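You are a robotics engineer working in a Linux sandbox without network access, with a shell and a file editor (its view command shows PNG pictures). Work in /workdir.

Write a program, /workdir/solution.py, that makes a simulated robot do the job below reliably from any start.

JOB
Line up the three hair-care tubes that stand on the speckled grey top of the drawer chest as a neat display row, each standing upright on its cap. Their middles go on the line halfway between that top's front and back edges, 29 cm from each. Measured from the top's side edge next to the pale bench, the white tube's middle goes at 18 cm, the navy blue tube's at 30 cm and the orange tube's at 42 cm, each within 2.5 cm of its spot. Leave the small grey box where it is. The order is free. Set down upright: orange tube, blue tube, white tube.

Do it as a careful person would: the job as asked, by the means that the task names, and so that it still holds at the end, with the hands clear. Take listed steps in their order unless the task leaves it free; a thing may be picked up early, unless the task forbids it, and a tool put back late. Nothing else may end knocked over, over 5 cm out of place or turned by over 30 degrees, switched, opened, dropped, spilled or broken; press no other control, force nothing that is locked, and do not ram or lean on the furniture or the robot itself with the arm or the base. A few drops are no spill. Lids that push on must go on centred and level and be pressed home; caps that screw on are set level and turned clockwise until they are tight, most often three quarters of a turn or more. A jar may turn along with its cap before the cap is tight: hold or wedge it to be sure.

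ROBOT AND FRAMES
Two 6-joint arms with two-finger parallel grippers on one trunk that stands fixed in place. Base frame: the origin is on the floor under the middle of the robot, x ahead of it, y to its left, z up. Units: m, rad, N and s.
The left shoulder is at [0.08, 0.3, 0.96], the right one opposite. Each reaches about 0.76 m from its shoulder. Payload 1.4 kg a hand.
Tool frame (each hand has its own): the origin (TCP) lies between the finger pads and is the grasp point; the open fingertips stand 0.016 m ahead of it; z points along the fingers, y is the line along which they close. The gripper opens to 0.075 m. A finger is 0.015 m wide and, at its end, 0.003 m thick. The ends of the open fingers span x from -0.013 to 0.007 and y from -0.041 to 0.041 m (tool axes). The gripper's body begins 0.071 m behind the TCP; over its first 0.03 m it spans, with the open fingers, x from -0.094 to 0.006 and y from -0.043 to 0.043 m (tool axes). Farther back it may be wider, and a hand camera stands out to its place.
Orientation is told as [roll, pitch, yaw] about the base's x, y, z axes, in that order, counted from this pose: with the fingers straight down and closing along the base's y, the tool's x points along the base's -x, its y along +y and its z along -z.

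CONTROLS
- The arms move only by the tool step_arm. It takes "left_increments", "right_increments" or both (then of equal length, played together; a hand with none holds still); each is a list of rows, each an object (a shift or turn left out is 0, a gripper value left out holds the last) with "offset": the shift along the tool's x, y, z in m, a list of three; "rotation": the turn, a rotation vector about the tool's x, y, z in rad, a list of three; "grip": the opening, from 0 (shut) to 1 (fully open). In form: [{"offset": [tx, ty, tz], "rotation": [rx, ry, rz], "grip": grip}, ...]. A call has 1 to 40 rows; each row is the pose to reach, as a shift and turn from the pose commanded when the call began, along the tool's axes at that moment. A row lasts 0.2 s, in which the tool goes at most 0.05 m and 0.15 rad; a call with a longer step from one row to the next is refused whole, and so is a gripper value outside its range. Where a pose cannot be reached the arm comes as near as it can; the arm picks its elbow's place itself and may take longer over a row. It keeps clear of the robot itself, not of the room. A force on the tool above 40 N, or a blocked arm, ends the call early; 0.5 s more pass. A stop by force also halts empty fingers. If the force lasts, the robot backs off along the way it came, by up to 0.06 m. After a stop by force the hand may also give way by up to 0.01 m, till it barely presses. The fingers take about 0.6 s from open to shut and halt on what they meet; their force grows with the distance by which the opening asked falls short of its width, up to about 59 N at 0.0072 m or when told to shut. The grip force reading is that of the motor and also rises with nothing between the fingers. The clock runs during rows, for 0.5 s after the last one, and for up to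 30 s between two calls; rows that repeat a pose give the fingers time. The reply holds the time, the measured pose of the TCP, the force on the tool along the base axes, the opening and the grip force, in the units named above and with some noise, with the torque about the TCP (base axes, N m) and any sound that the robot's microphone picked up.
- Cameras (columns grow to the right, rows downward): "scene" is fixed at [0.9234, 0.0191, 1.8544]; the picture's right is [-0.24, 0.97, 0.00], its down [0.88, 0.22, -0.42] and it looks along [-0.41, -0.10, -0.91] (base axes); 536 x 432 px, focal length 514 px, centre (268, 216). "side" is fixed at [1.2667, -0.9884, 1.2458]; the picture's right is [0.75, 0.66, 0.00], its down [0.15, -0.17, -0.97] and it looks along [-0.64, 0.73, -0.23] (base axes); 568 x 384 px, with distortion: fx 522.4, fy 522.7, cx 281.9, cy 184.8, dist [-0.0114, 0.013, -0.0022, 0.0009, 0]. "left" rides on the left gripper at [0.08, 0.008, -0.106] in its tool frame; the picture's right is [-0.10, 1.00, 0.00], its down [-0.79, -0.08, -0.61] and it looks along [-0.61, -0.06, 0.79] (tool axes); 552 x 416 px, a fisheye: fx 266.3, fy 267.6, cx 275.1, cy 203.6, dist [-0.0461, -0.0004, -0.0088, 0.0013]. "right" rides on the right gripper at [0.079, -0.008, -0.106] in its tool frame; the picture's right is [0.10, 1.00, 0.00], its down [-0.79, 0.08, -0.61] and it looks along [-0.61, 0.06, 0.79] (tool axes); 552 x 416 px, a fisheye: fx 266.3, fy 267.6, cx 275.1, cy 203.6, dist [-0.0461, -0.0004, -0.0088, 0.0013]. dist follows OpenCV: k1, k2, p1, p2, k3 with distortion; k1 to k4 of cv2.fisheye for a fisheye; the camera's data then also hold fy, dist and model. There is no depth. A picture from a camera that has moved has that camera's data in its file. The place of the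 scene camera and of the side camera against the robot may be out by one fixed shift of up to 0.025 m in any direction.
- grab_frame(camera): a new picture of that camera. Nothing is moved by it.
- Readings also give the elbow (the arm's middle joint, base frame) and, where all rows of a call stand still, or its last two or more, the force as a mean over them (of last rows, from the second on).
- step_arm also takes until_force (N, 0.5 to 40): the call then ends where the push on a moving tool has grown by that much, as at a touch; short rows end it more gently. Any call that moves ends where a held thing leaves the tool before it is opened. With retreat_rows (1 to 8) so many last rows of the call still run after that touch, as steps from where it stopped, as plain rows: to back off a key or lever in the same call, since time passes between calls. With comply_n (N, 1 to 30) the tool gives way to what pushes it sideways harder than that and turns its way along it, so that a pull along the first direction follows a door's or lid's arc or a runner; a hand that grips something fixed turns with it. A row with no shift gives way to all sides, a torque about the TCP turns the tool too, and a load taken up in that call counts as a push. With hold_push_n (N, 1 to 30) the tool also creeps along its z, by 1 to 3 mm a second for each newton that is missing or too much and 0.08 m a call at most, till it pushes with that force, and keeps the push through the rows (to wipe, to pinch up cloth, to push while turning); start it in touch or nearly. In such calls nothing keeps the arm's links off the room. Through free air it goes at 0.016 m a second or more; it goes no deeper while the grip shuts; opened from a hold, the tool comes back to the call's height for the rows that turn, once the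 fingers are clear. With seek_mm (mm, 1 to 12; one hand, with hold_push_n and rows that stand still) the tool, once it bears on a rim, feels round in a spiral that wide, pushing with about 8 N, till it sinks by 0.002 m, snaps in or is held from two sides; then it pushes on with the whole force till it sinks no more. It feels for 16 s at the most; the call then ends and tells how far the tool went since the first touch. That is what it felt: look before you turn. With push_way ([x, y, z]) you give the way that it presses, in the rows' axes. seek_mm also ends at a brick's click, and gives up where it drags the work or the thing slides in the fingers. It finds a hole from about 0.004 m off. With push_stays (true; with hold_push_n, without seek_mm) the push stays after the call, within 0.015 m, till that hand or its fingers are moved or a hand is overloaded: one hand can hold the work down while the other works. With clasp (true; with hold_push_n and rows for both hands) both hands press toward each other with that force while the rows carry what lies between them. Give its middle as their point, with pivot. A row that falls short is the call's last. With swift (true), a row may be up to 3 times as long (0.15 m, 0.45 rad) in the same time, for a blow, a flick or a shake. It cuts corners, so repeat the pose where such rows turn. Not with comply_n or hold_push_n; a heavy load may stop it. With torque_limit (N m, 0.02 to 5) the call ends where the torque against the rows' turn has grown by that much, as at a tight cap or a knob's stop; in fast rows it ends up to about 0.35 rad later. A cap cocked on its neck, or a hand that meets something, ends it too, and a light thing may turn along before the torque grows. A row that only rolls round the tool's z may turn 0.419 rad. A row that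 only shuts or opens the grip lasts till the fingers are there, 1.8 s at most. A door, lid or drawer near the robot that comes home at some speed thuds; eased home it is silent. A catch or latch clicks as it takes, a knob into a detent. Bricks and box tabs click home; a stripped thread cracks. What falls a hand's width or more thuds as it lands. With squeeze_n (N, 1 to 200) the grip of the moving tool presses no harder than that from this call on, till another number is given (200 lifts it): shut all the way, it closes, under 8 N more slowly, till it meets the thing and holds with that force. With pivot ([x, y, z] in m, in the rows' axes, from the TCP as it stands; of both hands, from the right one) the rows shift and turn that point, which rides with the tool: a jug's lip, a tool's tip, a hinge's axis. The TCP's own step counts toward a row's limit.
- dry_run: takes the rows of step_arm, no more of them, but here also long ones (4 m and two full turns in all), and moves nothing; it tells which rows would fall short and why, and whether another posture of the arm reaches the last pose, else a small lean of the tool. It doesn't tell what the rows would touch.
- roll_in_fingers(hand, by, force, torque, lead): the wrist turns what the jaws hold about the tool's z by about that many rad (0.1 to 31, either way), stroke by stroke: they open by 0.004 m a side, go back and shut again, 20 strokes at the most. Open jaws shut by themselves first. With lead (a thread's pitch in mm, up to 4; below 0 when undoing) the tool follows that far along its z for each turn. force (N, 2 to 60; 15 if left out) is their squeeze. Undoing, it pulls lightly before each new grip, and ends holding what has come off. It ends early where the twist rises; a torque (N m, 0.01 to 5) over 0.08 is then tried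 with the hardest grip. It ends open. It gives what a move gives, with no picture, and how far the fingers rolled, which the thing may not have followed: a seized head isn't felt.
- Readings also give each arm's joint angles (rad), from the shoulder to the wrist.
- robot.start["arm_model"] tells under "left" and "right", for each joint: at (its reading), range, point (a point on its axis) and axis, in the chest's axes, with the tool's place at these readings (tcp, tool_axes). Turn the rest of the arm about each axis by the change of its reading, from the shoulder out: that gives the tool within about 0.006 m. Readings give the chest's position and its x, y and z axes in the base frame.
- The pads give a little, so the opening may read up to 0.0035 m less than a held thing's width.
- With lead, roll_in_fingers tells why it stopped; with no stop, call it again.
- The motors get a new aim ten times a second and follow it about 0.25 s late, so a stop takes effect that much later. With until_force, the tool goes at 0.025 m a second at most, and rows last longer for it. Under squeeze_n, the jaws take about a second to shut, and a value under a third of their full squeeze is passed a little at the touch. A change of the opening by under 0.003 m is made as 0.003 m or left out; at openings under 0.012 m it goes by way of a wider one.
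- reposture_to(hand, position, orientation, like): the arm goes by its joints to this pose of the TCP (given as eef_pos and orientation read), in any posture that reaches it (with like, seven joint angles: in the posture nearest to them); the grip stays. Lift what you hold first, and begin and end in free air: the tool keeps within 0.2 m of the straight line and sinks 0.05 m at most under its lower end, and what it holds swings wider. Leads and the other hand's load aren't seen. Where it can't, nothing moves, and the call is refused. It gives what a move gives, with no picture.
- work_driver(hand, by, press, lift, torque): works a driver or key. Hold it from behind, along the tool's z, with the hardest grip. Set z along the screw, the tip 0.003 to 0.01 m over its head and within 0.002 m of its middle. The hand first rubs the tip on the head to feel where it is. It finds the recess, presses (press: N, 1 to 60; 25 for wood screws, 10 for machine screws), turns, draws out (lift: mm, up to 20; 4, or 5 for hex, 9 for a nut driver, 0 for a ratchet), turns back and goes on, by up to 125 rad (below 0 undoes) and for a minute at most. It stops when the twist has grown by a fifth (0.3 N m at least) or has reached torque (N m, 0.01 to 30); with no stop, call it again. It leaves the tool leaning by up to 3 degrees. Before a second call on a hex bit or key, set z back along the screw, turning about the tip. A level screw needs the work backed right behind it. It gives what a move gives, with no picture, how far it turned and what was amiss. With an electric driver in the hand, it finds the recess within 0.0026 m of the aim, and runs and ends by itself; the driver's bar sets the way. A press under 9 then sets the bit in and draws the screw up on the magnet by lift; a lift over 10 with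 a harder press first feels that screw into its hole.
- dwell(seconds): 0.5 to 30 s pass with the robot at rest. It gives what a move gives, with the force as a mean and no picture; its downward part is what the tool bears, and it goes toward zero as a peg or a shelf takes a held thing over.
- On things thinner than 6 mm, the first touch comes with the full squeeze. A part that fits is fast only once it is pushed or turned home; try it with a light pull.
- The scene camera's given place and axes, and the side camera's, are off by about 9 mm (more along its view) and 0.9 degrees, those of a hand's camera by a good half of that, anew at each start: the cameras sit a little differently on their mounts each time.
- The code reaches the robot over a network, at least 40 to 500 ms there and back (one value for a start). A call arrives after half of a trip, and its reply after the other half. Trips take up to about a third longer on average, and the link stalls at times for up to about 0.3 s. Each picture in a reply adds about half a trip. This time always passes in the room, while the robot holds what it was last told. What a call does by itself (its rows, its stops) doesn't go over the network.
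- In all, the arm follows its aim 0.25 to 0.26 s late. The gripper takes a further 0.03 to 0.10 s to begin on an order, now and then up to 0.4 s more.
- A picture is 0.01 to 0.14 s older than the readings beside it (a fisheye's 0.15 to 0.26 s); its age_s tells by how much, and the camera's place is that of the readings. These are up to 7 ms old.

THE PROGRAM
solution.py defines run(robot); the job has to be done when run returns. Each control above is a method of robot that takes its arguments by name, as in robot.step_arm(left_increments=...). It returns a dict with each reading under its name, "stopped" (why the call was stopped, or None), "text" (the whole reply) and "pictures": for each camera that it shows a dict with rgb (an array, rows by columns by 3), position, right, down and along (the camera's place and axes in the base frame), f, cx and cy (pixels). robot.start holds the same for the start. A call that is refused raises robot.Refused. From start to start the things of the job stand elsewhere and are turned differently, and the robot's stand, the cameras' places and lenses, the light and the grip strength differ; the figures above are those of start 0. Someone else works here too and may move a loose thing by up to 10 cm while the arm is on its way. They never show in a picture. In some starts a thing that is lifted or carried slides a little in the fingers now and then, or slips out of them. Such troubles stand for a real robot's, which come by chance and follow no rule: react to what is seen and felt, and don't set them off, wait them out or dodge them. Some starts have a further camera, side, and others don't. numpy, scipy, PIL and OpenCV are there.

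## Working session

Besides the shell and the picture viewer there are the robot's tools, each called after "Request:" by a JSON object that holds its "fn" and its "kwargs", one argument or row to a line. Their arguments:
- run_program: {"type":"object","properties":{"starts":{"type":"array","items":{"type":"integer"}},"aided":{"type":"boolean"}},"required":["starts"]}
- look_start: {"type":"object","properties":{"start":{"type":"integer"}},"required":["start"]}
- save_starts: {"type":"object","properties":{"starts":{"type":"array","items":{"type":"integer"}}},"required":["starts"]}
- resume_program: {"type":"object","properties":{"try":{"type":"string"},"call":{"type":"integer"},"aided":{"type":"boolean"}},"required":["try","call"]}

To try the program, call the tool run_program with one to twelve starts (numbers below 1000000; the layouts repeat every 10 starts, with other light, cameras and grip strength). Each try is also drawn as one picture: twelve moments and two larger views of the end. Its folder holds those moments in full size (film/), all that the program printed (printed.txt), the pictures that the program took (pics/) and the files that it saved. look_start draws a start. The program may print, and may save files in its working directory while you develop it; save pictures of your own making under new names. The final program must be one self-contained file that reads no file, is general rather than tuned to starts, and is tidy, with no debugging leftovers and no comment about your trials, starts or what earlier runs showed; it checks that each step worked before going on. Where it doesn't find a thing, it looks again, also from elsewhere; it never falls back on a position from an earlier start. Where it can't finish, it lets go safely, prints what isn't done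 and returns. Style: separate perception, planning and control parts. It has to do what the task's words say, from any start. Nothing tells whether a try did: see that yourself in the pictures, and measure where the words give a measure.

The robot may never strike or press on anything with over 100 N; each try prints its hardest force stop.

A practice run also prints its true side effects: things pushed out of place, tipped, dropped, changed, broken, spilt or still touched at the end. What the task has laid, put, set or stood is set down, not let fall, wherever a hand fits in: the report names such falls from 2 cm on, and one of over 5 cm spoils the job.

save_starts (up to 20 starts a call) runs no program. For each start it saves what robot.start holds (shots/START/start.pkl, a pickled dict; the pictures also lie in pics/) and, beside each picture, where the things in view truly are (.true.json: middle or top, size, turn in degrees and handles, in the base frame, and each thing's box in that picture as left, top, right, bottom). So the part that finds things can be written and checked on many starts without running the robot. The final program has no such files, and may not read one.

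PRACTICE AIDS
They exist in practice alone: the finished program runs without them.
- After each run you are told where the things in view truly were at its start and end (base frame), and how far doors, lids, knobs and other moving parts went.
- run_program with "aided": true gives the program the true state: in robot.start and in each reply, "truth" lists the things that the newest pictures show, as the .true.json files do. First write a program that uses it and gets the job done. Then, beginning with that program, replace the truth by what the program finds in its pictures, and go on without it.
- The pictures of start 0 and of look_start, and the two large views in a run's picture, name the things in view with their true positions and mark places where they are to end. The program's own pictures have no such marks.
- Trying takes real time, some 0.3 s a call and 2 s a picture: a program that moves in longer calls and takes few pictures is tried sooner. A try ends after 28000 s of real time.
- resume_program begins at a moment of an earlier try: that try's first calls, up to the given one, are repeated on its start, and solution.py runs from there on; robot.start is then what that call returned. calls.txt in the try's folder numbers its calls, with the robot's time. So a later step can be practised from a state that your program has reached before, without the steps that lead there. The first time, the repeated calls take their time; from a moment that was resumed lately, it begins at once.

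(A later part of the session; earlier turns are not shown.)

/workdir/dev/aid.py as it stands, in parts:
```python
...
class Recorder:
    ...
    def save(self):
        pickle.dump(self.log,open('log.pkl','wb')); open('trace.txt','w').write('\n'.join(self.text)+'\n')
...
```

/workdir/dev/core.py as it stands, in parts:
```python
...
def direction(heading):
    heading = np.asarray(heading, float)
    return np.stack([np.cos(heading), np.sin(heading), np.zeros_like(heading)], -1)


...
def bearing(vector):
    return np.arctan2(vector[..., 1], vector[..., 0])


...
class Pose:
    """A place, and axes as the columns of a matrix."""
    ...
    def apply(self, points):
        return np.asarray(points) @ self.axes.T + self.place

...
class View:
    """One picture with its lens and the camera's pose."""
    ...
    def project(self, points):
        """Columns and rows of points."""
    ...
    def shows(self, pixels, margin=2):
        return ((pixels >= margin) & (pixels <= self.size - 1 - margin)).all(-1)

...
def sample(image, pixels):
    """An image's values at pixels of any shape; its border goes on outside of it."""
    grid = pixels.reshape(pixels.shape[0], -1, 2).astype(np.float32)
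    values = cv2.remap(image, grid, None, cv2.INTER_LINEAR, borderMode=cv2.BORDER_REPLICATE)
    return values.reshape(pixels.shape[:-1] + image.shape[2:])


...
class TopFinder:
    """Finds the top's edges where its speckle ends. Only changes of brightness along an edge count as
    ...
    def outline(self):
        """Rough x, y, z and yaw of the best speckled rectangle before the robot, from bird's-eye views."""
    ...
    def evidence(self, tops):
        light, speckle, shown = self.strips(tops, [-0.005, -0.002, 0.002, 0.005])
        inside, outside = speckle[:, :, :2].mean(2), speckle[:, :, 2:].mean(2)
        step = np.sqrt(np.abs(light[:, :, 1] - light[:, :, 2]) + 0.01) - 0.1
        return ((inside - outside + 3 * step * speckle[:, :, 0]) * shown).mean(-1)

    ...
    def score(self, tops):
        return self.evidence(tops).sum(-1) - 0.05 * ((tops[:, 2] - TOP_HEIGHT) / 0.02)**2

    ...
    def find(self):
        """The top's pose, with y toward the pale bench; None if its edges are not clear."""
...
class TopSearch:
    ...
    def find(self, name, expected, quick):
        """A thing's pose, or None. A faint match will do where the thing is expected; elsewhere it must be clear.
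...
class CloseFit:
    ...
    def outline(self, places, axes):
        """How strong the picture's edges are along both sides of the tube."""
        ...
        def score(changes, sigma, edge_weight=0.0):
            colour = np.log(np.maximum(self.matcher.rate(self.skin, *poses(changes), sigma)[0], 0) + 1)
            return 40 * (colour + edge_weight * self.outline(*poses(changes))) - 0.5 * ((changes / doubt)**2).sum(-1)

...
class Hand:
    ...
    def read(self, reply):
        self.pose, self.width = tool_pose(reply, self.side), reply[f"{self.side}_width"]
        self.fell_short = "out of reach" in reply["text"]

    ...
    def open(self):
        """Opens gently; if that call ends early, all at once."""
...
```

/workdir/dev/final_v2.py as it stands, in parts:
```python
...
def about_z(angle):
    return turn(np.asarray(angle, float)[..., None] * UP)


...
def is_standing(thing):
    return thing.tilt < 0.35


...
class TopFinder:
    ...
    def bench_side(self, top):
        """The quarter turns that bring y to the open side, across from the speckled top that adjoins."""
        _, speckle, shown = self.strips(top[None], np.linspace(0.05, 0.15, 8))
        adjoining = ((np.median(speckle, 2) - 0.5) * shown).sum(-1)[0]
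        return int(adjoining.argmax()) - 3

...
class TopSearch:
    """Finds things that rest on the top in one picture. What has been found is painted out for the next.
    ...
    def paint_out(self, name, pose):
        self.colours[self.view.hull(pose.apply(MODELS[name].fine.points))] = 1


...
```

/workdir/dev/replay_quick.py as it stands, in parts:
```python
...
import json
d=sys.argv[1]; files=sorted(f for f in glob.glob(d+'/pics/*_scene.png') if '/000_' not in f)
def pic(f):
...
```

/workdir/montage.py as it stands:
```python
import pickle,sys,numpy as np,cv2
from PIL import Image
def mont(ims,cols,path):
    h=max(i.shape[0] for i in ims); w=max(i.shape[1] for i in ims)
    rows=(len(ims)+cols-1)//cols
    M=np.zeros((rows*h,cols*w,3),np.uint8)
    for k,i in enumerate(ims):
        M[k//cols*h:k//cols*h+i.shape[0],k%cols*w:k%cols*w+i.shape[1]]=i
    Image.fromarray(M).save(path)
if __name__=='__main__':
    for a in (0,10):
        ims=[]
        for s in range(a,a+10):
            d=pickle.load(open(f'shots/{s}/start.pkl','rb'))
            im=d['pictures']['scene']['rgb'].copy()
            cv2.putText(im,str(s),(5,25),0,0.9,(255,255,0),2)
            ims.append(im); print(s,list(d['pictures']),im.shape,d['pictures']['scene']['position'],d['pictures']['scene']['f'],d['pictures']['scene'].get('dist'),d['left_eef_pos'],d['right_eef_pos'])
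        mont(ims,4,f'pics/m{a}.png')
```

```bash
cd /workdir && cat dev/data.py dev/t_top.py dev/t_starts.py dev/summ.py dev/truthlay.py; cat runs/031_start62/pics/011_scene.json; ls shots | wc -l; ls shots/100 shots/100/pics; nproc
```

```text
import sys,pickle,glob,numpy as np,os
sys.path.insert(0,'/workdir/dev'); sys.path.insert(0,'/workdir')
import core as S, aid
from PIL import Image
from events import hp
from montage import mont
np.set_printoptions(precision=3,suppress=True,linewidth=200)
def rundir(s):
    return sorted(glob.glob(f'/workdir/runs/00[678]_start{s}'))[-1] if isinstance(s,int) else s
def shots(s,cam=None):
    d=rundir(s); L=pickle.load(open(d+'/log.pkl','rb')); out=[]; top=None; box=None
    for e in L:
        for t in e['truth'] or []:
            if 'supply chest worktop' in t['name']: top=np.array(t['top'])
            if 'hair balm box' in t['name']: box=t
    known={}; files=iter(sorted(f for f in glob.glob(d+'/pics/*.png') if '/000_' not in f))
    for e in L:
        if e['truth']: known={**known,**aid.true_tubes(S,e['truth'])}
        for c,p in e['pics'].items():
            f=next(files); assert f.endswith(c+'.png')
            if cam is None or c in cam:
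                out.append(dict(e,cam=c,pic=p,file=f,tubes=known,top=top,box=box,run=d))
    return out
def picture(e):
    return dict(e['pic'],rgb=np.array(Image.open(e['file']))[...,:3])
def start(s): return pickle.load(open(f'/workdir/shots/{s}/start.pkl','rb'))
from data import *
import cv2,time
ims=[]
for s in range(20):
    E=shots(s,('scene',)); e=E[0]; v=S.View(picture(e)); t=time.time(); F=S.TopFinder(v); top=F.find(); dt=time.time()-t
    o=[S.TopFinder(S.View(p)).find() for p in (picture(E[-1]),start(s)['pictures']['scene'])]
    if top is None: print(s,None,F.outline()-[*e['top'],0],*F.debug); continue
    print(s,round(dt,1),np.round((top.place-e['top'])*1e3),round(np.degrees(S.bearing(top.axes[:,0])),1),*[t and np.round((t.place-top.place)*1e3) for t in o],*F.debug)
    g=F.grid(.34)[::-1,::-1]; g=np.dstack([cv2.resize(g[...,k],(340,340)) for k in range(3)]); im=np.clip(S.sample(v.rgb,v.project(top.apply(g)))*1.3,0,255).astype(np.uint8)
    for a in range(0,340,16):
        for x in (19,319): im[a:a+4,x]=(255,0,0)
        for y in (24,314): im[y,a:a+4]=(255,0,0)
    ims.append(im)
mont(ims,5,'pics/a.png')
from data import *
import json,time
last={}
m0=S.Matcher.match
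def match(self,skin,pose):
    m=m0(self,skin,pose); last[id(pose)]=m; return m
S.Matcher.match=match
ev0=S.TopFinder.evidence
def ev(self,t):
    r=ev0(self,t); self.ev=r[0]; return r
S.TopFinder.evidence=ev
R=[]
for s in map(int,sys.argv[1:]):
    st=start(s); T={t['name']:t for t in json.load(open(f'/workdir/shots/{s}/pics/000_scene.true.json'))['things']}
    v=S.View(st['pictures']['scene']); F=S.TopFinder(v); top=F.find()
    if top is None: print(s,'NO TOP',F.ev); continue
    tt=np.array(T['supply chest worktop']['top']); o=''; search=S.TopSearch(v,top); yaw=np.degrees(S.bearing(top.axes[:,0]))
    L=S.Layout(top,{}); errs=[]
    for n in S.MODELS:
        p=search.find(n,None,False); t=next((t for k,t in T.items() if (k.startswith(n.split()[0]) and k.endswith('tube')) or (n=='grey box' and 'balm box' in k)),None)
        if p is None: o+=f' {n}:none' + ('' if t else '(unseen)'); continue
        search.paint_out(n,p); q=last[id(p)].likeness
        if t is None:
            if n!='grey box': o+=f' {n}: found but not listed q{q:.2f}'
            continue
        if n=='grey box':
            e=np.linalg.norm((p.place-top.place-(t['centre']-tt))[:2])*1e3
            if e>15: o+=f' box e{e:.0f}'
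            continue
        e=np.linalg.norm(((L.spot(n)-p.place)-(tt+[0,.3-S.SPOT_FROM_BENCH_EDGE[n],0]-t['centre']))[:2])*1e3; errs.append(e)
        if e>7 or q<.7 or not S.is_standing(p): o+=f" {n} e{e:.0f} q{q:.2f}{'' if S.is_standing(p) else ' LYING'}"
    m=min(F.ev[::2].sum(),F.ev[1::2].sum())
    R.append((max(errs),m,np.linalg.norm((top.place-tt)[:2])*1e3,abs(top.place[2]-tt[2])*1e3,abs(yaw)))
    if o or m<.85: print(s,o,'ev',F.ev.round(2),'top',((top.place-tt)*1e3).round(),f'{yaw:.1f}')
print('err, evidence, xy, z, yaw'); print(np.percentile(R,[0,50,90,100],axis=0))
import sys,glob,pickle,numpy as np
sys.path.insert(0,'/workdir/dev')
import core as S, aid
from events import hp
for d in sorted(sum((glob.glob(a) for a in sys.argv[1:]),[]),key=lambda d:int(d.split('start')[1])):
    L=pickle.load(open(d+'/log.pkl','rb')); T={}; top=None; tilt={}; drops=[]; lifts=[]; prev=None; brush=[]
    for e in L:
        new=aid.true_tubes(S,e['truth']); old=dict(T); T.update(new)
        for t in e['truth']:
            if 'supply chest worktop' in t['name']: top=np.array(t['top'])
        for n,t in new.items():
            tilt[n]=max(tilt.get(n,0),np.degrees(t.tilt))
            near=[h for h in S.SIDES if np.linalg.norm(hp(e['reading'],h).place-t.apply([0,0,.09]))<.04]
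            held=near and e['reading'][near[0]+'_width']<.07
            if 'open' in e['tags'][:2] and near: drops.append(f"{(old[n].place[2]-.87)*1e3:.0f}/{np.degrees(old[n].tilt):.0f}")
            elif held and 'bring' in e['tags']: lifts.append((t.place[2]-.87)*1e3)
            elif not held and n in old and (np.linalg.norm(t.place-old[n].place)>.002 or t.tilt>.02): brush.append(f"{e['n']}:{n[0]}{np.linalg.norm(t.place-old[n].place)*1e3:.0f}mm{np.degrees(t.tilt):.0f}deg")
    miss=[round(1e3*S.flat_distance(T[n].place,top+[0,.3-S.SPOT_FROM_BENCH_EDGE[n],0])) for n in S.MAKES]
    print(d[5:],'miss',miss,'maxtilt',[round(tilt[n]) for n in S.MAKES],'release z/tilt',' '.join(drops),'lift',np.percentile(lifts,[0,50,100]).round().astype(int),brush or '')
import numpy as np
def layout_from_truth(S,things,top=None):
    tubes={};cl=[]
    for t in things:
        if 'worktop' in t['name']: top=S.Pose(np.array(t['top']),np.eye(3))
        elif t['name'].endswith('tube'):
            n=t['name'].split()[0]
            tubes[n]=S.Pose(np.array([*t['centre'][:2],t['foot_top_z'][0]-.007]),S.about_z(np.radians(t['yaw'])))
        elif 'box' in t['name']: cl.append((*t['centre'][:2],.039,.998))
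    return S.Layout(top,tubes,np.array(cl).reshape(-1,4))
{"position": [1.3269, -0.2712, 1.5118], "right": [0.3129, 0.9498, 0.0], "down": [0.595, -0.196, -0.7795], "along": [-0.7403, 0.2439, -0.6264], "f": 444.9, "cx": 268.0, "cy": 216.0, "age_s": 0.1}80
shots/100:
pics
start.pkl

shots/100/pics:
000_left.json
000_left.png
000_left.true.json
000_right.json
000_right.png
000_right.true.json
000_scene.json
000_scene.png
000_scene.true.json
000_side.json
000_side.png
000_side.true.json
2
```

```bash
cd /workdir && cat > dev/t62.py <<'EOF'
from data import *
import json,cv2
def load(f):
    p=json.load(open(f[:-4]+'.json')); p['rgb']=np.array(Image.open(f))[...,:3]; return p
d=sys.argv[1]; tt=np.array(eval(sys.argv[2]))
fs=sorted(glob.glob(d+'/pics/*_scene.png'))
for f in fs[:3]+fs[-2:]:
    v=S.View(load(f)); F=S.TopFinder(v); o=F.outline(); top=F.find()
    if top is None: print(f,None); continue
    x=np.r_[top.place,S.bearing(top.axes[:,0])]
    print(f[-13:],'outline',o,'top',((top.place-tt)*1e3).round(),np.degrees(x[3]).round(1),'ev',F.evidence(x[None])[0],'score',F.score(x[None]), 'grain',F.grain)
v=S.View(load(fs[1])); top=S.TopFinder(v).find()
im=cv2.resize(np.clip(v.rgb*1.5,0,255).astype(np.uint8),None,fx=2.5,fy=2.5,interpolation=cv2.INTER_CUBIC)
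c=np.array([[-1,-1,0],[1,-1,0],[1,1,0],[-1,1,0],[-1,-1,0]])*[.29,.3,0]
for P,col in (top,(255,0,0)),(S.Pose(tt,np.eye(3)),(0,255,0)):
    pts=np.vstack([np.linspace(a,b,30) for a,b in zip(c,c[1:])])
    for q in v.project(P.apply(pts)): cv2.circle(im,tuple(((q+.5)*2.5-.5).round().astype(int)),1,col,-1)
Image.fromarray(im).save('pics/a.png')
EOF
python dev/t62.py runs/031_start62 "[0.67,0.02,0.87]"
```

```text
000_scene.png outline [0.672 0.012 0.87  0.   ] top [-11.   5. -28.] 0.0 ev [1.634 0.103 0.123 1.1  ] score [2.861] grain 0.02273376782735189
011_scene.png outline [0.668 0.012 0.87  0.   ] top [22. -5. 33.] 0.5 ev [1.392 0.955 0.025 1.047] score [3.284] grain 0.02266024820732348
012_scene.png outline [0.672 0.012 0.87  0.   ] top [24. -5. 32.] 0.9 ev [0.931 0.829 0.125 1.363] score [3.119] grain 0.022518533648866596
runs/031_start62/pics/176_scene.png None
runs/031_start62/pics/178_scene.png None
```

View /workdir/pics/a.png

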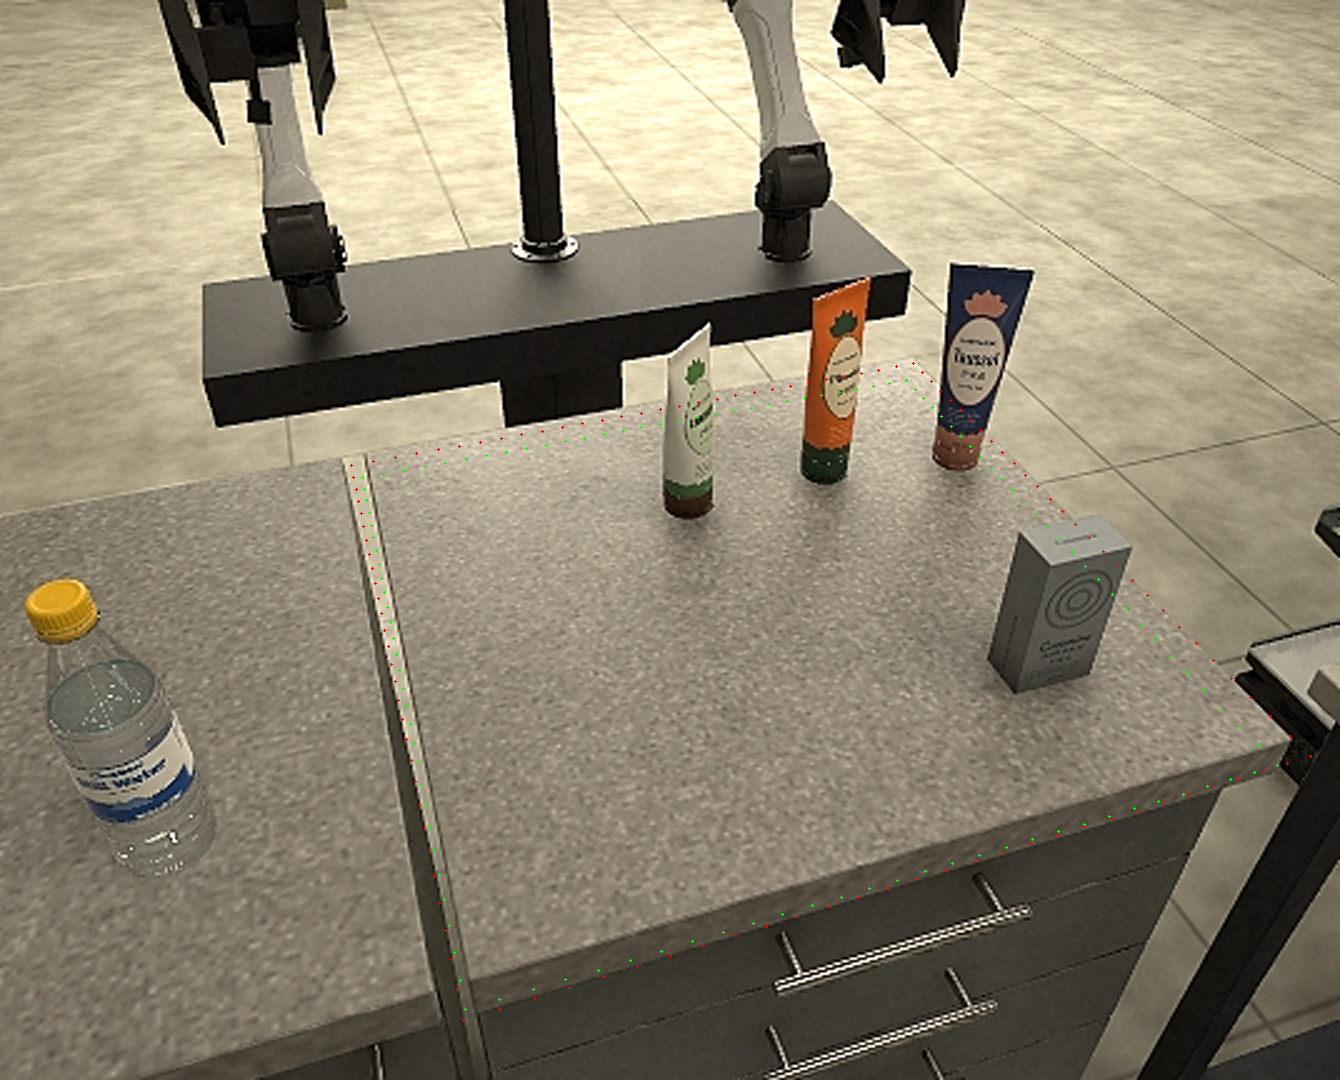

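Request:
{"fn": "save_starts", "kwargs": {
  "starts": [160,161,162,163,164,165,166,167,168,169,170,171,172,173,174,175,176,177,178,179]
}}

```text
shots/160: start.pkl, pics/000_scene.true.json, pics/000_right.true.json, pics/000_left.true.json, pics/000_side.true.json
shots/161: start.pkl, pics/000_scene.true.json, pics/000_right.true.json, pics/000_left.true.json, pics/000_side.true.json
shots/162: start.pkl, pics/000_scene.true.json, pics/000_right.true.json, pics/000_left.true.json, pics/000_side.true.json
shots/163: start.pkl, pics/000_scene.true.json, pics/000_right.true.json, pics/000_left.true.json, pics/000_side.true.json
shots/164: start.pkl, pics/000_scene.true.json, pics/000_right.true.json, pics/000_left.true.json, pics/000_side.true.json
shots/165: start.pkl, pics/000_scene.true.json, pics/000_right.true.json, pics/000_left.true.json, pics/000_side.true.json
shots/166: start.pkl, pics/000_scene.true.json, pics/000_right.true.json, pics/000_left.true.json, pics/000_side.true.json
shots/167: start.pkl, pics/000_scene.true.json, pics/000_right.true.json, pics/000_left.true.json, pics/000_side.true.json
shots/168: start.pkl, pics/000_scene.true.json, pics/000_right.true.json, pics/000_left.true.json, pics/000_side.true.json
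shots/169: start.pkl, pics/000_scene.true.json, pics/000_right.true.json, pics/000_left.true.json, pics/000_side.true.json
shots/170: start.pkl, pics/000_scene.true.json, pics/000_right.true.json, pics/000_left.true.json, pics/000_side.true.json
shots/171: start.pkl, pics/000_scene.true.json, pics/000_right.true.json, pics/000_left.true.json, pics/000_side.true.json
shots/172: start.pkl, pics/000_scene.true.json, pics/000_right.true.json, pics/000_left.true.json, pics/000_side.true.json
shots/173: start.pkl, pics/000_scene.true.json, pics/000_right.true.json, pics/000_left.true.json, pics/000_side.true.json
shots/174: start.pkl, pics/000_scene.true.json, pics/000_right.true.json, pics/000_left.true.json, pics/000_side.true.json
shots/175: start.pkl, pics/000_scene.true.json, pics/000_right.true.json, pics/000_left.true.json, pics/000_side.true.json
shots/176: start.pkl, pics/000_scene.true.json, pics/000_right.true.json, pics/000_left.true.json, pics/000_side.true.json
shots/177: start.pkl, pics/000_scene.true.json, pics/000_right.true.json, pics/000_left.true.json, pics/000_side.true.json
shots/178: start.pkl, pics/000_scene.true.json, pics/000_right.true.json, pics/000_left.true.json, pics/000_side.true.json
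shots/179: start.pkl, pics/000_scene.true.json, pics/000_right.true.json, pics/000_left.true.json, pics/000_side.true.json
```

Request:
{"fn": "save_starts", "kwargs": {
  "starts": [180,181,182,183,184,185,186,187,188,189,190,191,192,193,194,195,196,197,198,199]
}}

```text
shots/180: start.pkl, pics/000_scene.true.json, pics/000_right.true.json, pics/000_left.true.json, pics/000_side.true.json
shots/181: start.pkl, pics/000_scene.true.json, pics/000_right.true.json, pics/000_left.true.json, pics/000_side.true.json
shots/182: start.pkl, pics/000_scene.true.json, pics/000_right.true.json, pics/000_left.true.json, pics/000_side.true.json
shots/183: start.pkl, pics/000_scene.true.json, pics/000_right.true.json, pics/000_left.true.json, pics/000_side.true.json
shots/184: start.pkl, pics/000_scene.true.json, pics/000_right.true.json, pics/000_left.true.json, pics/000_side.true.json
shots/185: start.pkl, pics/000_scene.true.json, pics/000_right.true.json, pics/000_left.true.json, pics/000_side.true.json
shots/186: start.pkl, pics/000_scene.true.json, pics/000_right.true.json, pics/000_left.true.json, pics/000_side.true.json
shots/187: start.pkl, pics/000_scene.true.json, pics/000_right.true.json, pics/000_left.true.json, pics/000_side.true.json
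shots/188: start.pkl, pics/000_scene.true.json, pics/000_right.true.json, pics/000_left.true.json, pics/000_side.true.json
shots/189: start.pkl, pics/000_scene.true.json, pics/000_right.true.json, pics/000_left.true.json, pics/000_side.true.json
shots/190: start.pkl, pics/000_scene.true.json, pics/000_right.true.json, pics/000_left.true.json, pics/000_side.true.json
shots/191: start.pkl, pics/000_scene.true.json, pics/000_right.true.json, pics/000_left.true.json, pics/000_side.true.json
shots/192: start.pkl, pics/000_scene.true.json, pics/000_right.true.json, pics/000_left.true.json, pics/000_side.true.json
shots/193: start.pkl, pics/000_scene.true.json, pics/000_right.true.json, pics/000_left.true.json, pics/000_side.true.json
shots/194: start.pkl, pics/000_scene.true.json, pics/000_right.true.json, pics/000_left.true.json, pics/000_side.true.json
shots/195: start.pkl, pics/000_scene.true.json, pics/000_right.true.json, pics/000_left.true.json, pics/000_side.true.json
shots/196: start.pkl, pics/000_scene.true.json, pics/000_right.true.json, pics/000_left.true.json, pics/000_side.true.json
shots/197: start.pkl, pics/000_scene.true.json, pics/000_right.true.json, pics/000_left.true.json, pics/000_side.true.json
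shots/198: start.pkl, pics/000_scene.true.json, pics/000_right.true.json, pics/000_left.true.json, pics/000_side.true.json
shots/199: start.pkl, pics/000_scene.true.json, pics/000_right.true.json, pics/000_left.true.json, pics/000_side.true.json
```

```bash
cd /workdir && python - <<'EOF'
import json,glob,numpy as np
R=[]
for s in list(range(20))+list(range(100,200)):
    try: j=json.load(open(f'shots/{s}/pics/000_scene.json'))
    except Exception as e: continue
    R.append((s%10,s,*j['position'],j['f'],*j['along']))
R.sort()
for r in R:
    if r[0] in (0,2,6): print(r)
print(open('shots/100/pics/000_scene.true.json').read()[:1500])
EOF
```

```text
(0, 0, 0.9234, 0.0191, 1.8544, 514.0, -0.4054, -0.1016, -0.9085)
(0, 10, 0.6696, 0.1891, 1.9024, 556.2, -0.1463, -0.2617, -0.954)
(0, 100, 0.676, 0.2509, 1.8866, 562.3, -0.15, -0.3162, -0.9368)
(0, 110, 0.795, 0.2126, 2.2392, 593.5, -0.1929, -0.2198, -0.9563)
(0, 120, 0.9197, -0.0777, 1.8514, 425.5, -0.367, 0.0677, -0.9277)
(0, 130, 0.9153, 0.0159, 1.8573, 512.0, -0.3977, -0.0973, -0.9123)
(0, 140, 0.6489, 0.1863, 1.9043, 557.9, -0.1265, -0.2581, -0.9578)
(0, 150, 0.9181, 0.0132, 1.8567, 509.2, -0.3997, -0.0937, -0.9118)
(0, 160, 0.9204, 0.029, 1.8548, 524.2, -0.4043, -0.1147, -0.9074)
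(0, 170, 0.677, 0.267, 1.8803, 563.3, -0.1512, -0.3316, -0.9312)
(0, 180, 0.6221, 0.2694, 1.8844, 578.6, -0.0994, -0.3303, -0.9386)
(0, 190, 0.9052, -0.06, 1.8586, 437.4, -0.3598, 0.0386, -0.9322)
(2, 2, 0.9423, 0.08, 1.8717, 537.5, -0.377, -0.0908, -0.9218)
(2, 12, 0.9756, 0.0749, 1.8577, 520.1, -0.4067, -0.0816, -0.9099)
(2, 102, 0.9272, 0.0693, 1.8773, 523.6, -0.3606, -0.0737, -0.9298)
(2, 112, 0.9668, 0.0971, 1.8597, 556.2, -0.403, -0.1166, -0.9077)
(2, 122, 0.9602, 0.0962, 1.862, 557.0, -0.3969, -0.1155, -0.9106)
(2, 132, 1.2622, -0.2641, 1.5999, 414.4, -0.6459, 0.2798, -0.7103)
(2, 142, 1.1111, 0.3869, 1.6833, 516.2, -0.5607, -0.4566, -0.6907)
(2, 152, 0.8225, 0.1054, 1.9054, 558.6, -0.2739, -0.1317, -0.9527)
(2, 162, 0.9599, 0.001, 1.8677, 440.5, -0.3626, 0.0328, -0.9314)
(2, 172, 0.9786, 0.0251, 1.859, 462.6, -0.3931, -0.0055, -0.9195)
(2, 182, 0.9368, 0.0878, 1.8725, 553.0, -0.3737, -0.1039, -0.9217)
(2, 192, 0.951, 0.0902, 1.8663, 550.8, -0.3874, -0.1067, -0.9157)
(6, 6, 1.1078, 0.4376, 1.6657, 533.3, -0.5395, -0.5499, -0.6376)
(6, 16, 0.9123, -0.1256, 1.9085, 387.2, -0.3264, 0.0899, -0.9409)
(6, 106, 0.6991, 0.1234, 1.9596, 513.4, -0.1626, -0.204, -0.9654)
(6, 116, 0.7422, 0.2361, 2.2918, 593.5, -0.1349, -0.2215, -0.9658)
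(6, 126, 0.8934, -0.0807, 1.9193, 408.9, -0.3223, 0.0396, -0.9458)
(6, 136, 0.9076, -0.0781, 1.9146, 411.4, -0.3373, 0.0336, -0.9408)
(6, 146, 0.6653, 0.0854, 1.9681, 511.5, -0.1296, -0.1633, -0.978)
(6, 156, 0.5915, 0.1654, 1.9604, 528.2, -0.0617, -0.2141, -0.9748)
(6, 166, 0.5577, 0.2225, 1.9483, 558.5, -0.0379, -0.2724, -0.9614)
(6, 176, 0.6319, 0.115, 1.9679, 509.1, -0.0896, -0.1667, -0.9819)
(6, 186, 0.8681, 0.083, 2.2914, 593.5, -0.2559, -0.1472, -0.9554)
(6, 196, 0.693, 0.0467, 1.9677, 531.0, -0.1733, -0.1484, -0.9736)
{"time_s": 0.0, "things": [{"name": "orange conditioner tube", "centre": [0.5, -0.018, 0.969], "size": [0.067, 0.045, 0.183], "yaw": 110.0, "tilt": 0, "foot_top_z": [0.877, 1.06], "box": [283, 198, 316, 259]}, {"name": "supply chest worktop", "top": [0.62, 0.02, 0.87], "size": [0.592, 0.56], "yaw": 90.0}, {"name": "navy hair mask tube", "centre": [0.52, 0.112, 0.974], "size": [0.07, 0.045, 0.193], "yaw": 60.0, "tilt": 0, "foot_top_z": [0.877, 1.07], "box": [305, 267, 334, 328]}, {"name": "white scalp cream tube", "centre": [0.51, -0.158, 0.959], "size": [0.066, 0.045, 0.163], "yaw": 130.0, "tilt": 0, "foot_top_z": [0.877, 1.04], "box": [239, 141, 275, 198]}, {"name": "scalp cream flip lid", "centre": [0.51, -0.158, 0.873], "handles": [[0.528, -0.143, 0.875]], "moves": "turns", "axis": [-0.64, 0.77, 0.0], "pivot": [0.493, -0.173, 0.877], "now": -0.0, "shut_open": [0.0, 150.0], "box": [247, 191, 269, 200]}, {"name": "hair mask flip lid", "centre": [0.52, 0.112, 0.873], "handles": [[0.54, 0.1, 0.875]], "moves": "turns", "axis": [0.5, 0.87, 0.0], "pivot": [0.5, 0.123, 0.877], "now": -0.0, "shut_open": [0.0, 150.0]}, {"name": "conditioner flip lid", "centre": [0.5, -0.018, 0.873], "handles": [[0.522, -0.01, 0.875]], "moves": "turns", "axis": [-0.34, 0.94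, 0.0], "pivot": [0.479, -0.026, 0.877], "now": -0.0, "shut_open": [0.0, 150.0]}]}
```

```bash
cd /workdir && cmp solution.py dev/final_v2.py && echo same && ls shots | wc -l && time python dev/t_starts.py $(seq 160 199)
```

```text
same
120
164  white tube e9 q0.93 ev [1.15 0.14 1.62 2.22] top [-9. 22. 20.] 1.3
169  white tube e8 q0.93 ev [0.74 0.7  1.11 1.44] top [ 1. 10.  3.] -0.4
182  orange tube e15 q0.89 navy tube e18 q0.87 white tube e9 q0.94 ev [0.12 0.36 1.56 2.61] top [-10.  -8.  -9.] -0.6
184  navy tube e7 q0.89 white tube e11 q0.91 ev [0.78 0.13 1.46 2.14] top [-13.  23.  23.] 1.5
189  navy tube e7 q0.88 ev [0.35 0.65 1.5  2.55] top [  1. -26. -14.] 0.1
194  white tube e7 q0.92 ev [0.31 0.43 1.67 2.76] top [  9. -12.   4.] -1.0
195  white tube e7 q0.91 ev [0.82 0.83 1.1  1.94] top [-16.  17.  20.] -0.6
197  navy tube e7 q0.89 ev [0.3  0.36 0.93 2.57] top [5. 9. 5.] 0.8
err, evidence, xy, z, yaw
[[ 1.62   1.228  2.215  0.418  0.017]
 [ 3.715  2.36  16.416  9.788  0.371]
 [ 7.514  3.09  31.656 19.62   0.865]
 [18.328  3.279 41.737 28.332  1.458]]
real	5m36.619s
user	8m18.068s
sys	0m14.252s
```

```bash
cd /workdir && cat montage.py && python - <<'EOF'
import json,glob,numpy as np
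R=[]
for f in glob.glob('shots/*/pics/000_scene.json')+glob.glob('runs/*/pics/000_scene.json'):
    j=json.load(open(f)); s=int(f.split('/')[1].split('start')[-1])
    R.append((round(j['along'][2],2),s,*np.round(j['position'],2).tolist(),j['f']))
R=sorted(set(R),reverse=True)
print(len(R))
for r in R[:32]: print(r)
EOF
```

```text
import pickle,sys,numpy as np,cv2
from PIL import Image
def mont(ims,cols,path):
    h=max(i.shape[0] for i in ims); w=max(i.shape[1] for i in ims)
    rows=(len(ims)+cols-1)//cols
    M=np.zeros((rows*h,cols*w,3),np.uint8)
    for k,i in enumerate(ims):
        M[k//cols*h:k//cols*h+i.shape[0],k%cols*w:k%cols*w+i.shape[1]]=i
    Image.fromarray(M).save(path)
if __name__=='__main__':
    for a in (0,10):
        ims=[]
        for s in range(a,a+10):
            d=pickle.load(open(f'shots/{s}/start.pkl','rb'))
            im=d['pictures']['scene']['rgb'].copy()
            cv2.putText(im,str(s),(5,25),0,0.9,(255,255,0),2)
            ims.append(im); print(s,list(d['pictures']),im.shape,d['pictures']['scene']['position'],d['pictures']['scene']['f'],d['pictures']['scene'].get('dist'),d['left_eef_pos'],d['right_eef_pos'])
        mont(ims,4,f'pics/m{a}.png')
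170
(-0.5, 169, 1.26, 0.49, 1.5, 517.9)
(-0.55, 198, 1.38, 0.61, 1.75, 593.5)
(-0.56, 195, 1.08, 0.52, 1.56, 519.6)
(-0.63, 62, 1.33, -0.27, 1.51, 444.9)
(-0.64, 6, 1.11, 0.44, 1.67, 533.3)
(-0.65, 42, 1.4, 0.53, 1.86, 593.5)
(-0.69, 142, 1.11, 0.39, 1.68, 516.2)
(-0.7, 53, 1.15, 0.22, 1.7, 564.7)
(-0.71, 132, 1.26, -0.26, 1.6, 414.4)
(-0.72, 57, 1.42, -0.33, 1.88, 570.7)
(-0.81, 32, 1.15, -0.25, 1.71, 393.2)
(-0.82, 59, 1.16, 0.09, 1.77, 498.0)
(-0.89, 151, 0.9, 0.1, 1.88, 593.5)
(-0.89, 131, 0.82, 0.23, 1.88, 577.1)
(-0.89, 119, 0.92, 0.21, 1.88, 574.0)
(-0.9, 197, 0.89, 0.14, 1.86, 565.8)
(-0.9, 184, 0.79, 0.26, 1.86, 569.5)
(-0.9, 124, 0.82, 0.2, 1.87, 578.4)
(-0.9, 109, 0.87, 0.23, 1.89, 565.2)
(-0.9, 23, 0.91, 0.06, 1.89, 561.3)
(-0.9, 19, 0.91, 0.19, 1.89, 577.4)
(-0.91, 183, 1.05, 0.04, 2.21, 593.5)
(-0.91, 168, 0.89, 0.35, 2.19, 593.5)
(-0.91, 160, 0.92, 0.03, 1.85, 524.2)
(-0.91, 150, 0.92, 0.01, 1.86, 509.2)
(-0.91, 130, 0.92, 0.02, 1.86, 512.0)
(-0.91, 122, 0.96, 0.1, 1.86, 557.0)
(-0.91, 117, 0.91, 0.1, 1.85, 563.5)
(-0.91, 112, 0.97, 0.1, 1.86, 556.2)
(-0.91, 41, 0.84, 0.09, 1.9, 593.5)
(-0.91, 38, 0.84, 0.11, 1.88, 593.5)
(-0.91, 34, 0.87, 0.1, 1.87, 593.5)
```

```bash
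cd /workdir && cat > dev/topset.py <<'EOF'
from data import *
import json,cv2
def load(f):
    p=json.load(open(f[:-4]+'.json')); p['rgb']=np.array(Image.open(f))[...,:3]; return p
def truth(s):
    for k in range(100+s%10,200,10):
        T={t['name']:t for t in json.load(open(f'/workdir/shots/{k}/pics/000_scene.true.json'))['things']}
        if all(any(n.startswith(c) and n.endswith('tube') for n in T) for c in('orange','navy','white')) and 'supply chest worktop' in T:
            return np.array(T['supply chest worktop']['top']),{c+' tube':next(t for n,t in T.items() if n.startswith(c) and n.endswith('tube')) for c in('orange','navy','white')}
def file_of(s):
    d=[d for d in sorted(glob.glob(f'/workdir/runs/*_start{s}')) if int(d.split('/')[-1][:3]) in (7,8) or int(d.split('/')[-1][:3])>=20]
    for r in d[::-1]:
        fs=sorted(glob.glob(r+'/pics/*_scene.png'))
        if len(fs)>2: return fs[1]
    f=f'/workdir/shots/{s}/pics/000_scene.png'
    return f if os.path.exists(f) else None
def draw(v,tops,z=1.0,gain=None):
    g=gain or 140/np.median(v.rgb)
    im=cv2.resize(np.clip(v.rgb*g,0,255).astype(np.uint8),None,fx=z,fy=z,interpolation=cv2.INTER_CUBIC)
    c=np.array([[-1,-1,0],[1,-1,0],[1,1,0],[-1,1,0],[-1,-1,0]])*[.29,.3,0]
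    for P,col in zip(tops,[(255,0,0),(0,255,0),(0,120,255)]):
        if P is None: continue
        pts=np.vstack([np.linspace(a,b,16) for a,b in zip(c,c[1:])])
        for q in v.project(P.apply(pts)): cv2.circle(im,tuple(((q+.5)*z-.5).round().astype(int)),1,col,-1)
    return im
if __name__=='__main__':
    ims=[]
    for s in map(int,sys.argv[1:]):
        v=S.View(load(file_of(s))); im=draw(v,[S.TopFinder(v).find()],1.2); cv2.putText(im,str(s),(5,25),0,0.9,(255,255,0),2); ims.append(im)
    mont(ims,3,'/workdir/pics/a.png')
EOF
python dev/topset.py 169 198 195 6 42 142 132 57 182
```

```text
(no output)
```

View /workdir/pics/a.png

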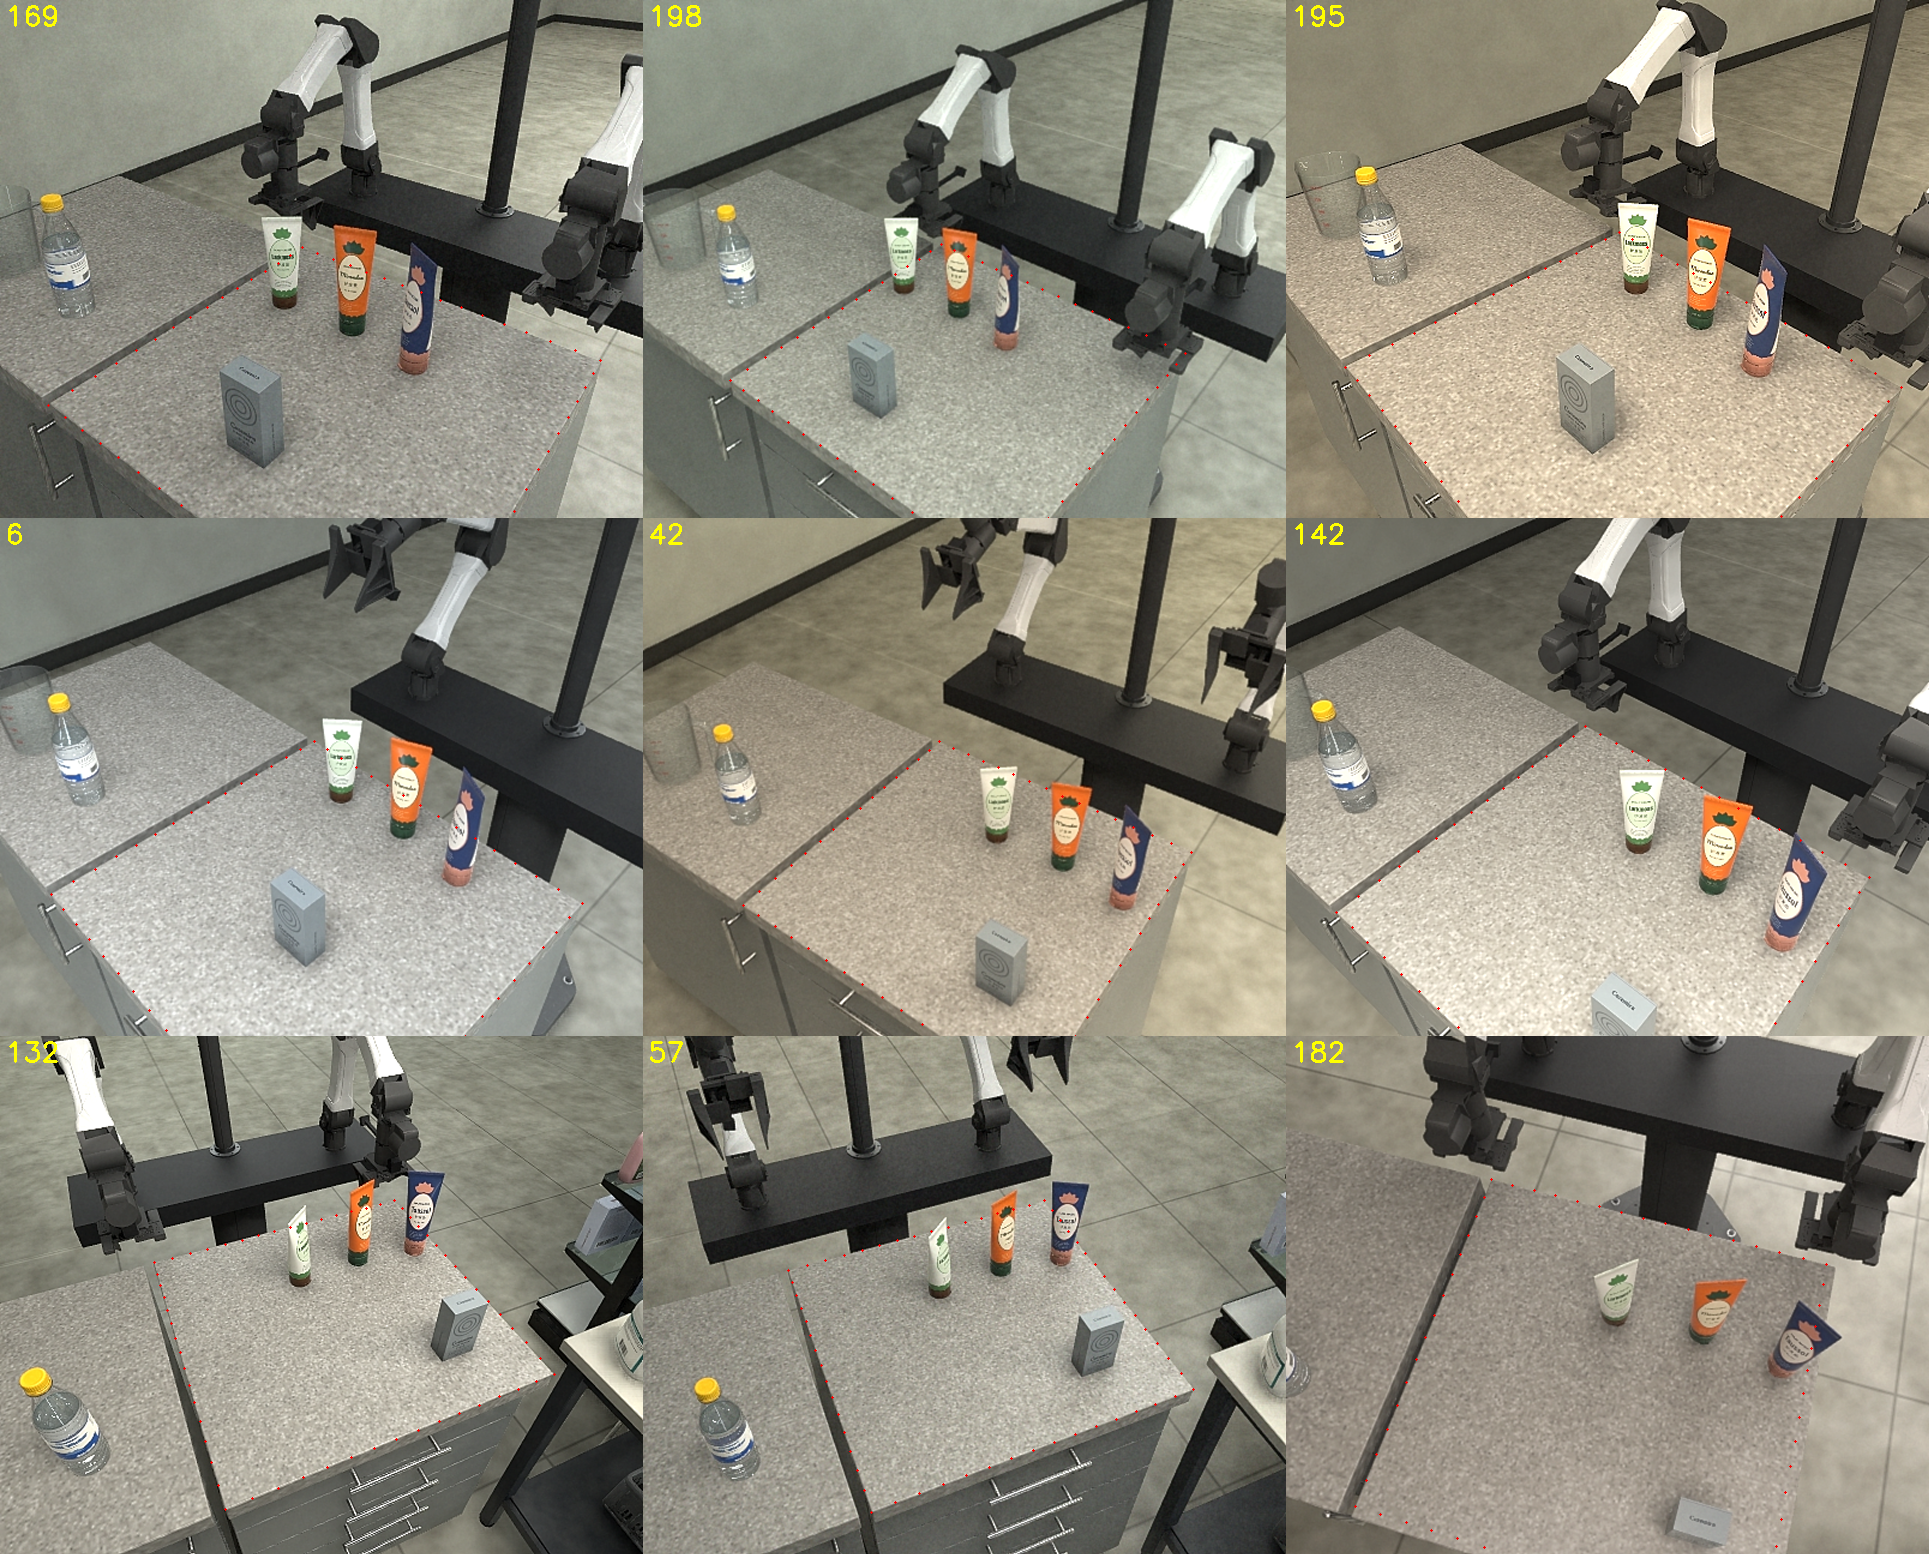

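```bash
cd /workdir && cat > dev/mk_topcache.py <<'EOF'
import os
os.environ['OMP_NUM_THREADS']=os.environ['OPENBLAS_NUM_THREADS']='1'
from topset import *
import importlib.util
from multiprocessing import Pool
sp=importlib.util.spec_from_file_location('old','/workdir/dev/final_v2.py'); O=importlib.util.module_from_spec(sp); sys.modules['old']=O; sp.loader.exec_module(O)
cv2.setNumThreads(1)
def one(s):
    f=file_of(s)
    if f is None: return s,None
    v=O.View(load(f)); F=O.TopFinder(v); rough=F.outline(); rough[3]+=F.bench_side(rough)*np.pi/2
    F.outline=lambda: rough.copy(); top=F.find(); tt,T=truth(s); px={}
    use=top or O.Pose(rough[:3],O.about_z(rough[3]))
    search=O.TopSearch(v,use)
    for n in O.MAKES:
        loc=(np.array(T[n]['centre'])-tt)*[1,1,0]
        exp=O.Pose(use.apply(loc),O.about_z(np.radians(T[n]['yaw'])))
        p=search.find(n,exp,True)
        if p is not None and O.is_standing(p):
            px[n]=(v.project(p.apply([[0,0,.07]]))[0],loc+[0,0,.07]); search.paint_out(n,p)
    return s,dict(file=f,rough=rough,old=top and (top.place,top.axes),px=px,true=tt)
if __name__=='__main__':
    path='/workdir/dev/topcache.pkl'; C=pickle.load(open(path,'rb')) if os.path.exists(path) else {}
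    todo=[s for s in range(1000) if s not in C and (os.path.exists(f'/workdir/shots/{s}') or glob.glob(f'/workdir/runs/*_start{s}'))]
    with Pool(2) as P:
        for s,r in P.imap_unordered(one,todo):
            if r: C[s]=r
    pickle.dump(C,open(path,'wb')); print(len(C))
EOF
time python dev/mk_topcache.py
```

```text
170
real	2m19.173s
user	4m30.466s
sys	0m2.196s
```

```bash
cd /workdir && cat > dev/t_strips.py <<'EOF'
from topset import *
C=pickle.load(open('/workdir/dev/topcache.pkl','rb'))
ims=[]
for s in map(int,sys.argv[1:]):
    c=C[s]; v=S.View(load(c['file'])); r=c['rough']; top=S.Pose(r[:3],S.about_z(r[3])); row=[]
    for k in range(4):
        out=S.direction(k*np.pi/2); half=[.29,.3][k%2]
        off=np.arange(-.07,.06,.0015)[:,None,None]; al=np.arange(-.29,.29,.0015)[None,:,None]
        px=v.project(top.apply(out*(half+off)+np.cross(S.UP,out)*al))
        im=np.clip(S.sample(v.rgb,px)*140/np.median(v.rgb),0,255).astype(np.uint8); im[~v.shows(px)]=(0,0,90); im[47,:6]=(255,0,0)
        row.append(np.pad(im,((0,3),(0,3),(0,0))))
    cv2.putText(row[0],str(s),(5,20),0,0.7,(255,255,0),2); ims+=row
mont(ims,4,'/workdir/pics/a.png')
EOF
python dev/t_strips.py 62 182 164 184 169 195 6 189 194 197 57 0
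```

```text
(no output)
```

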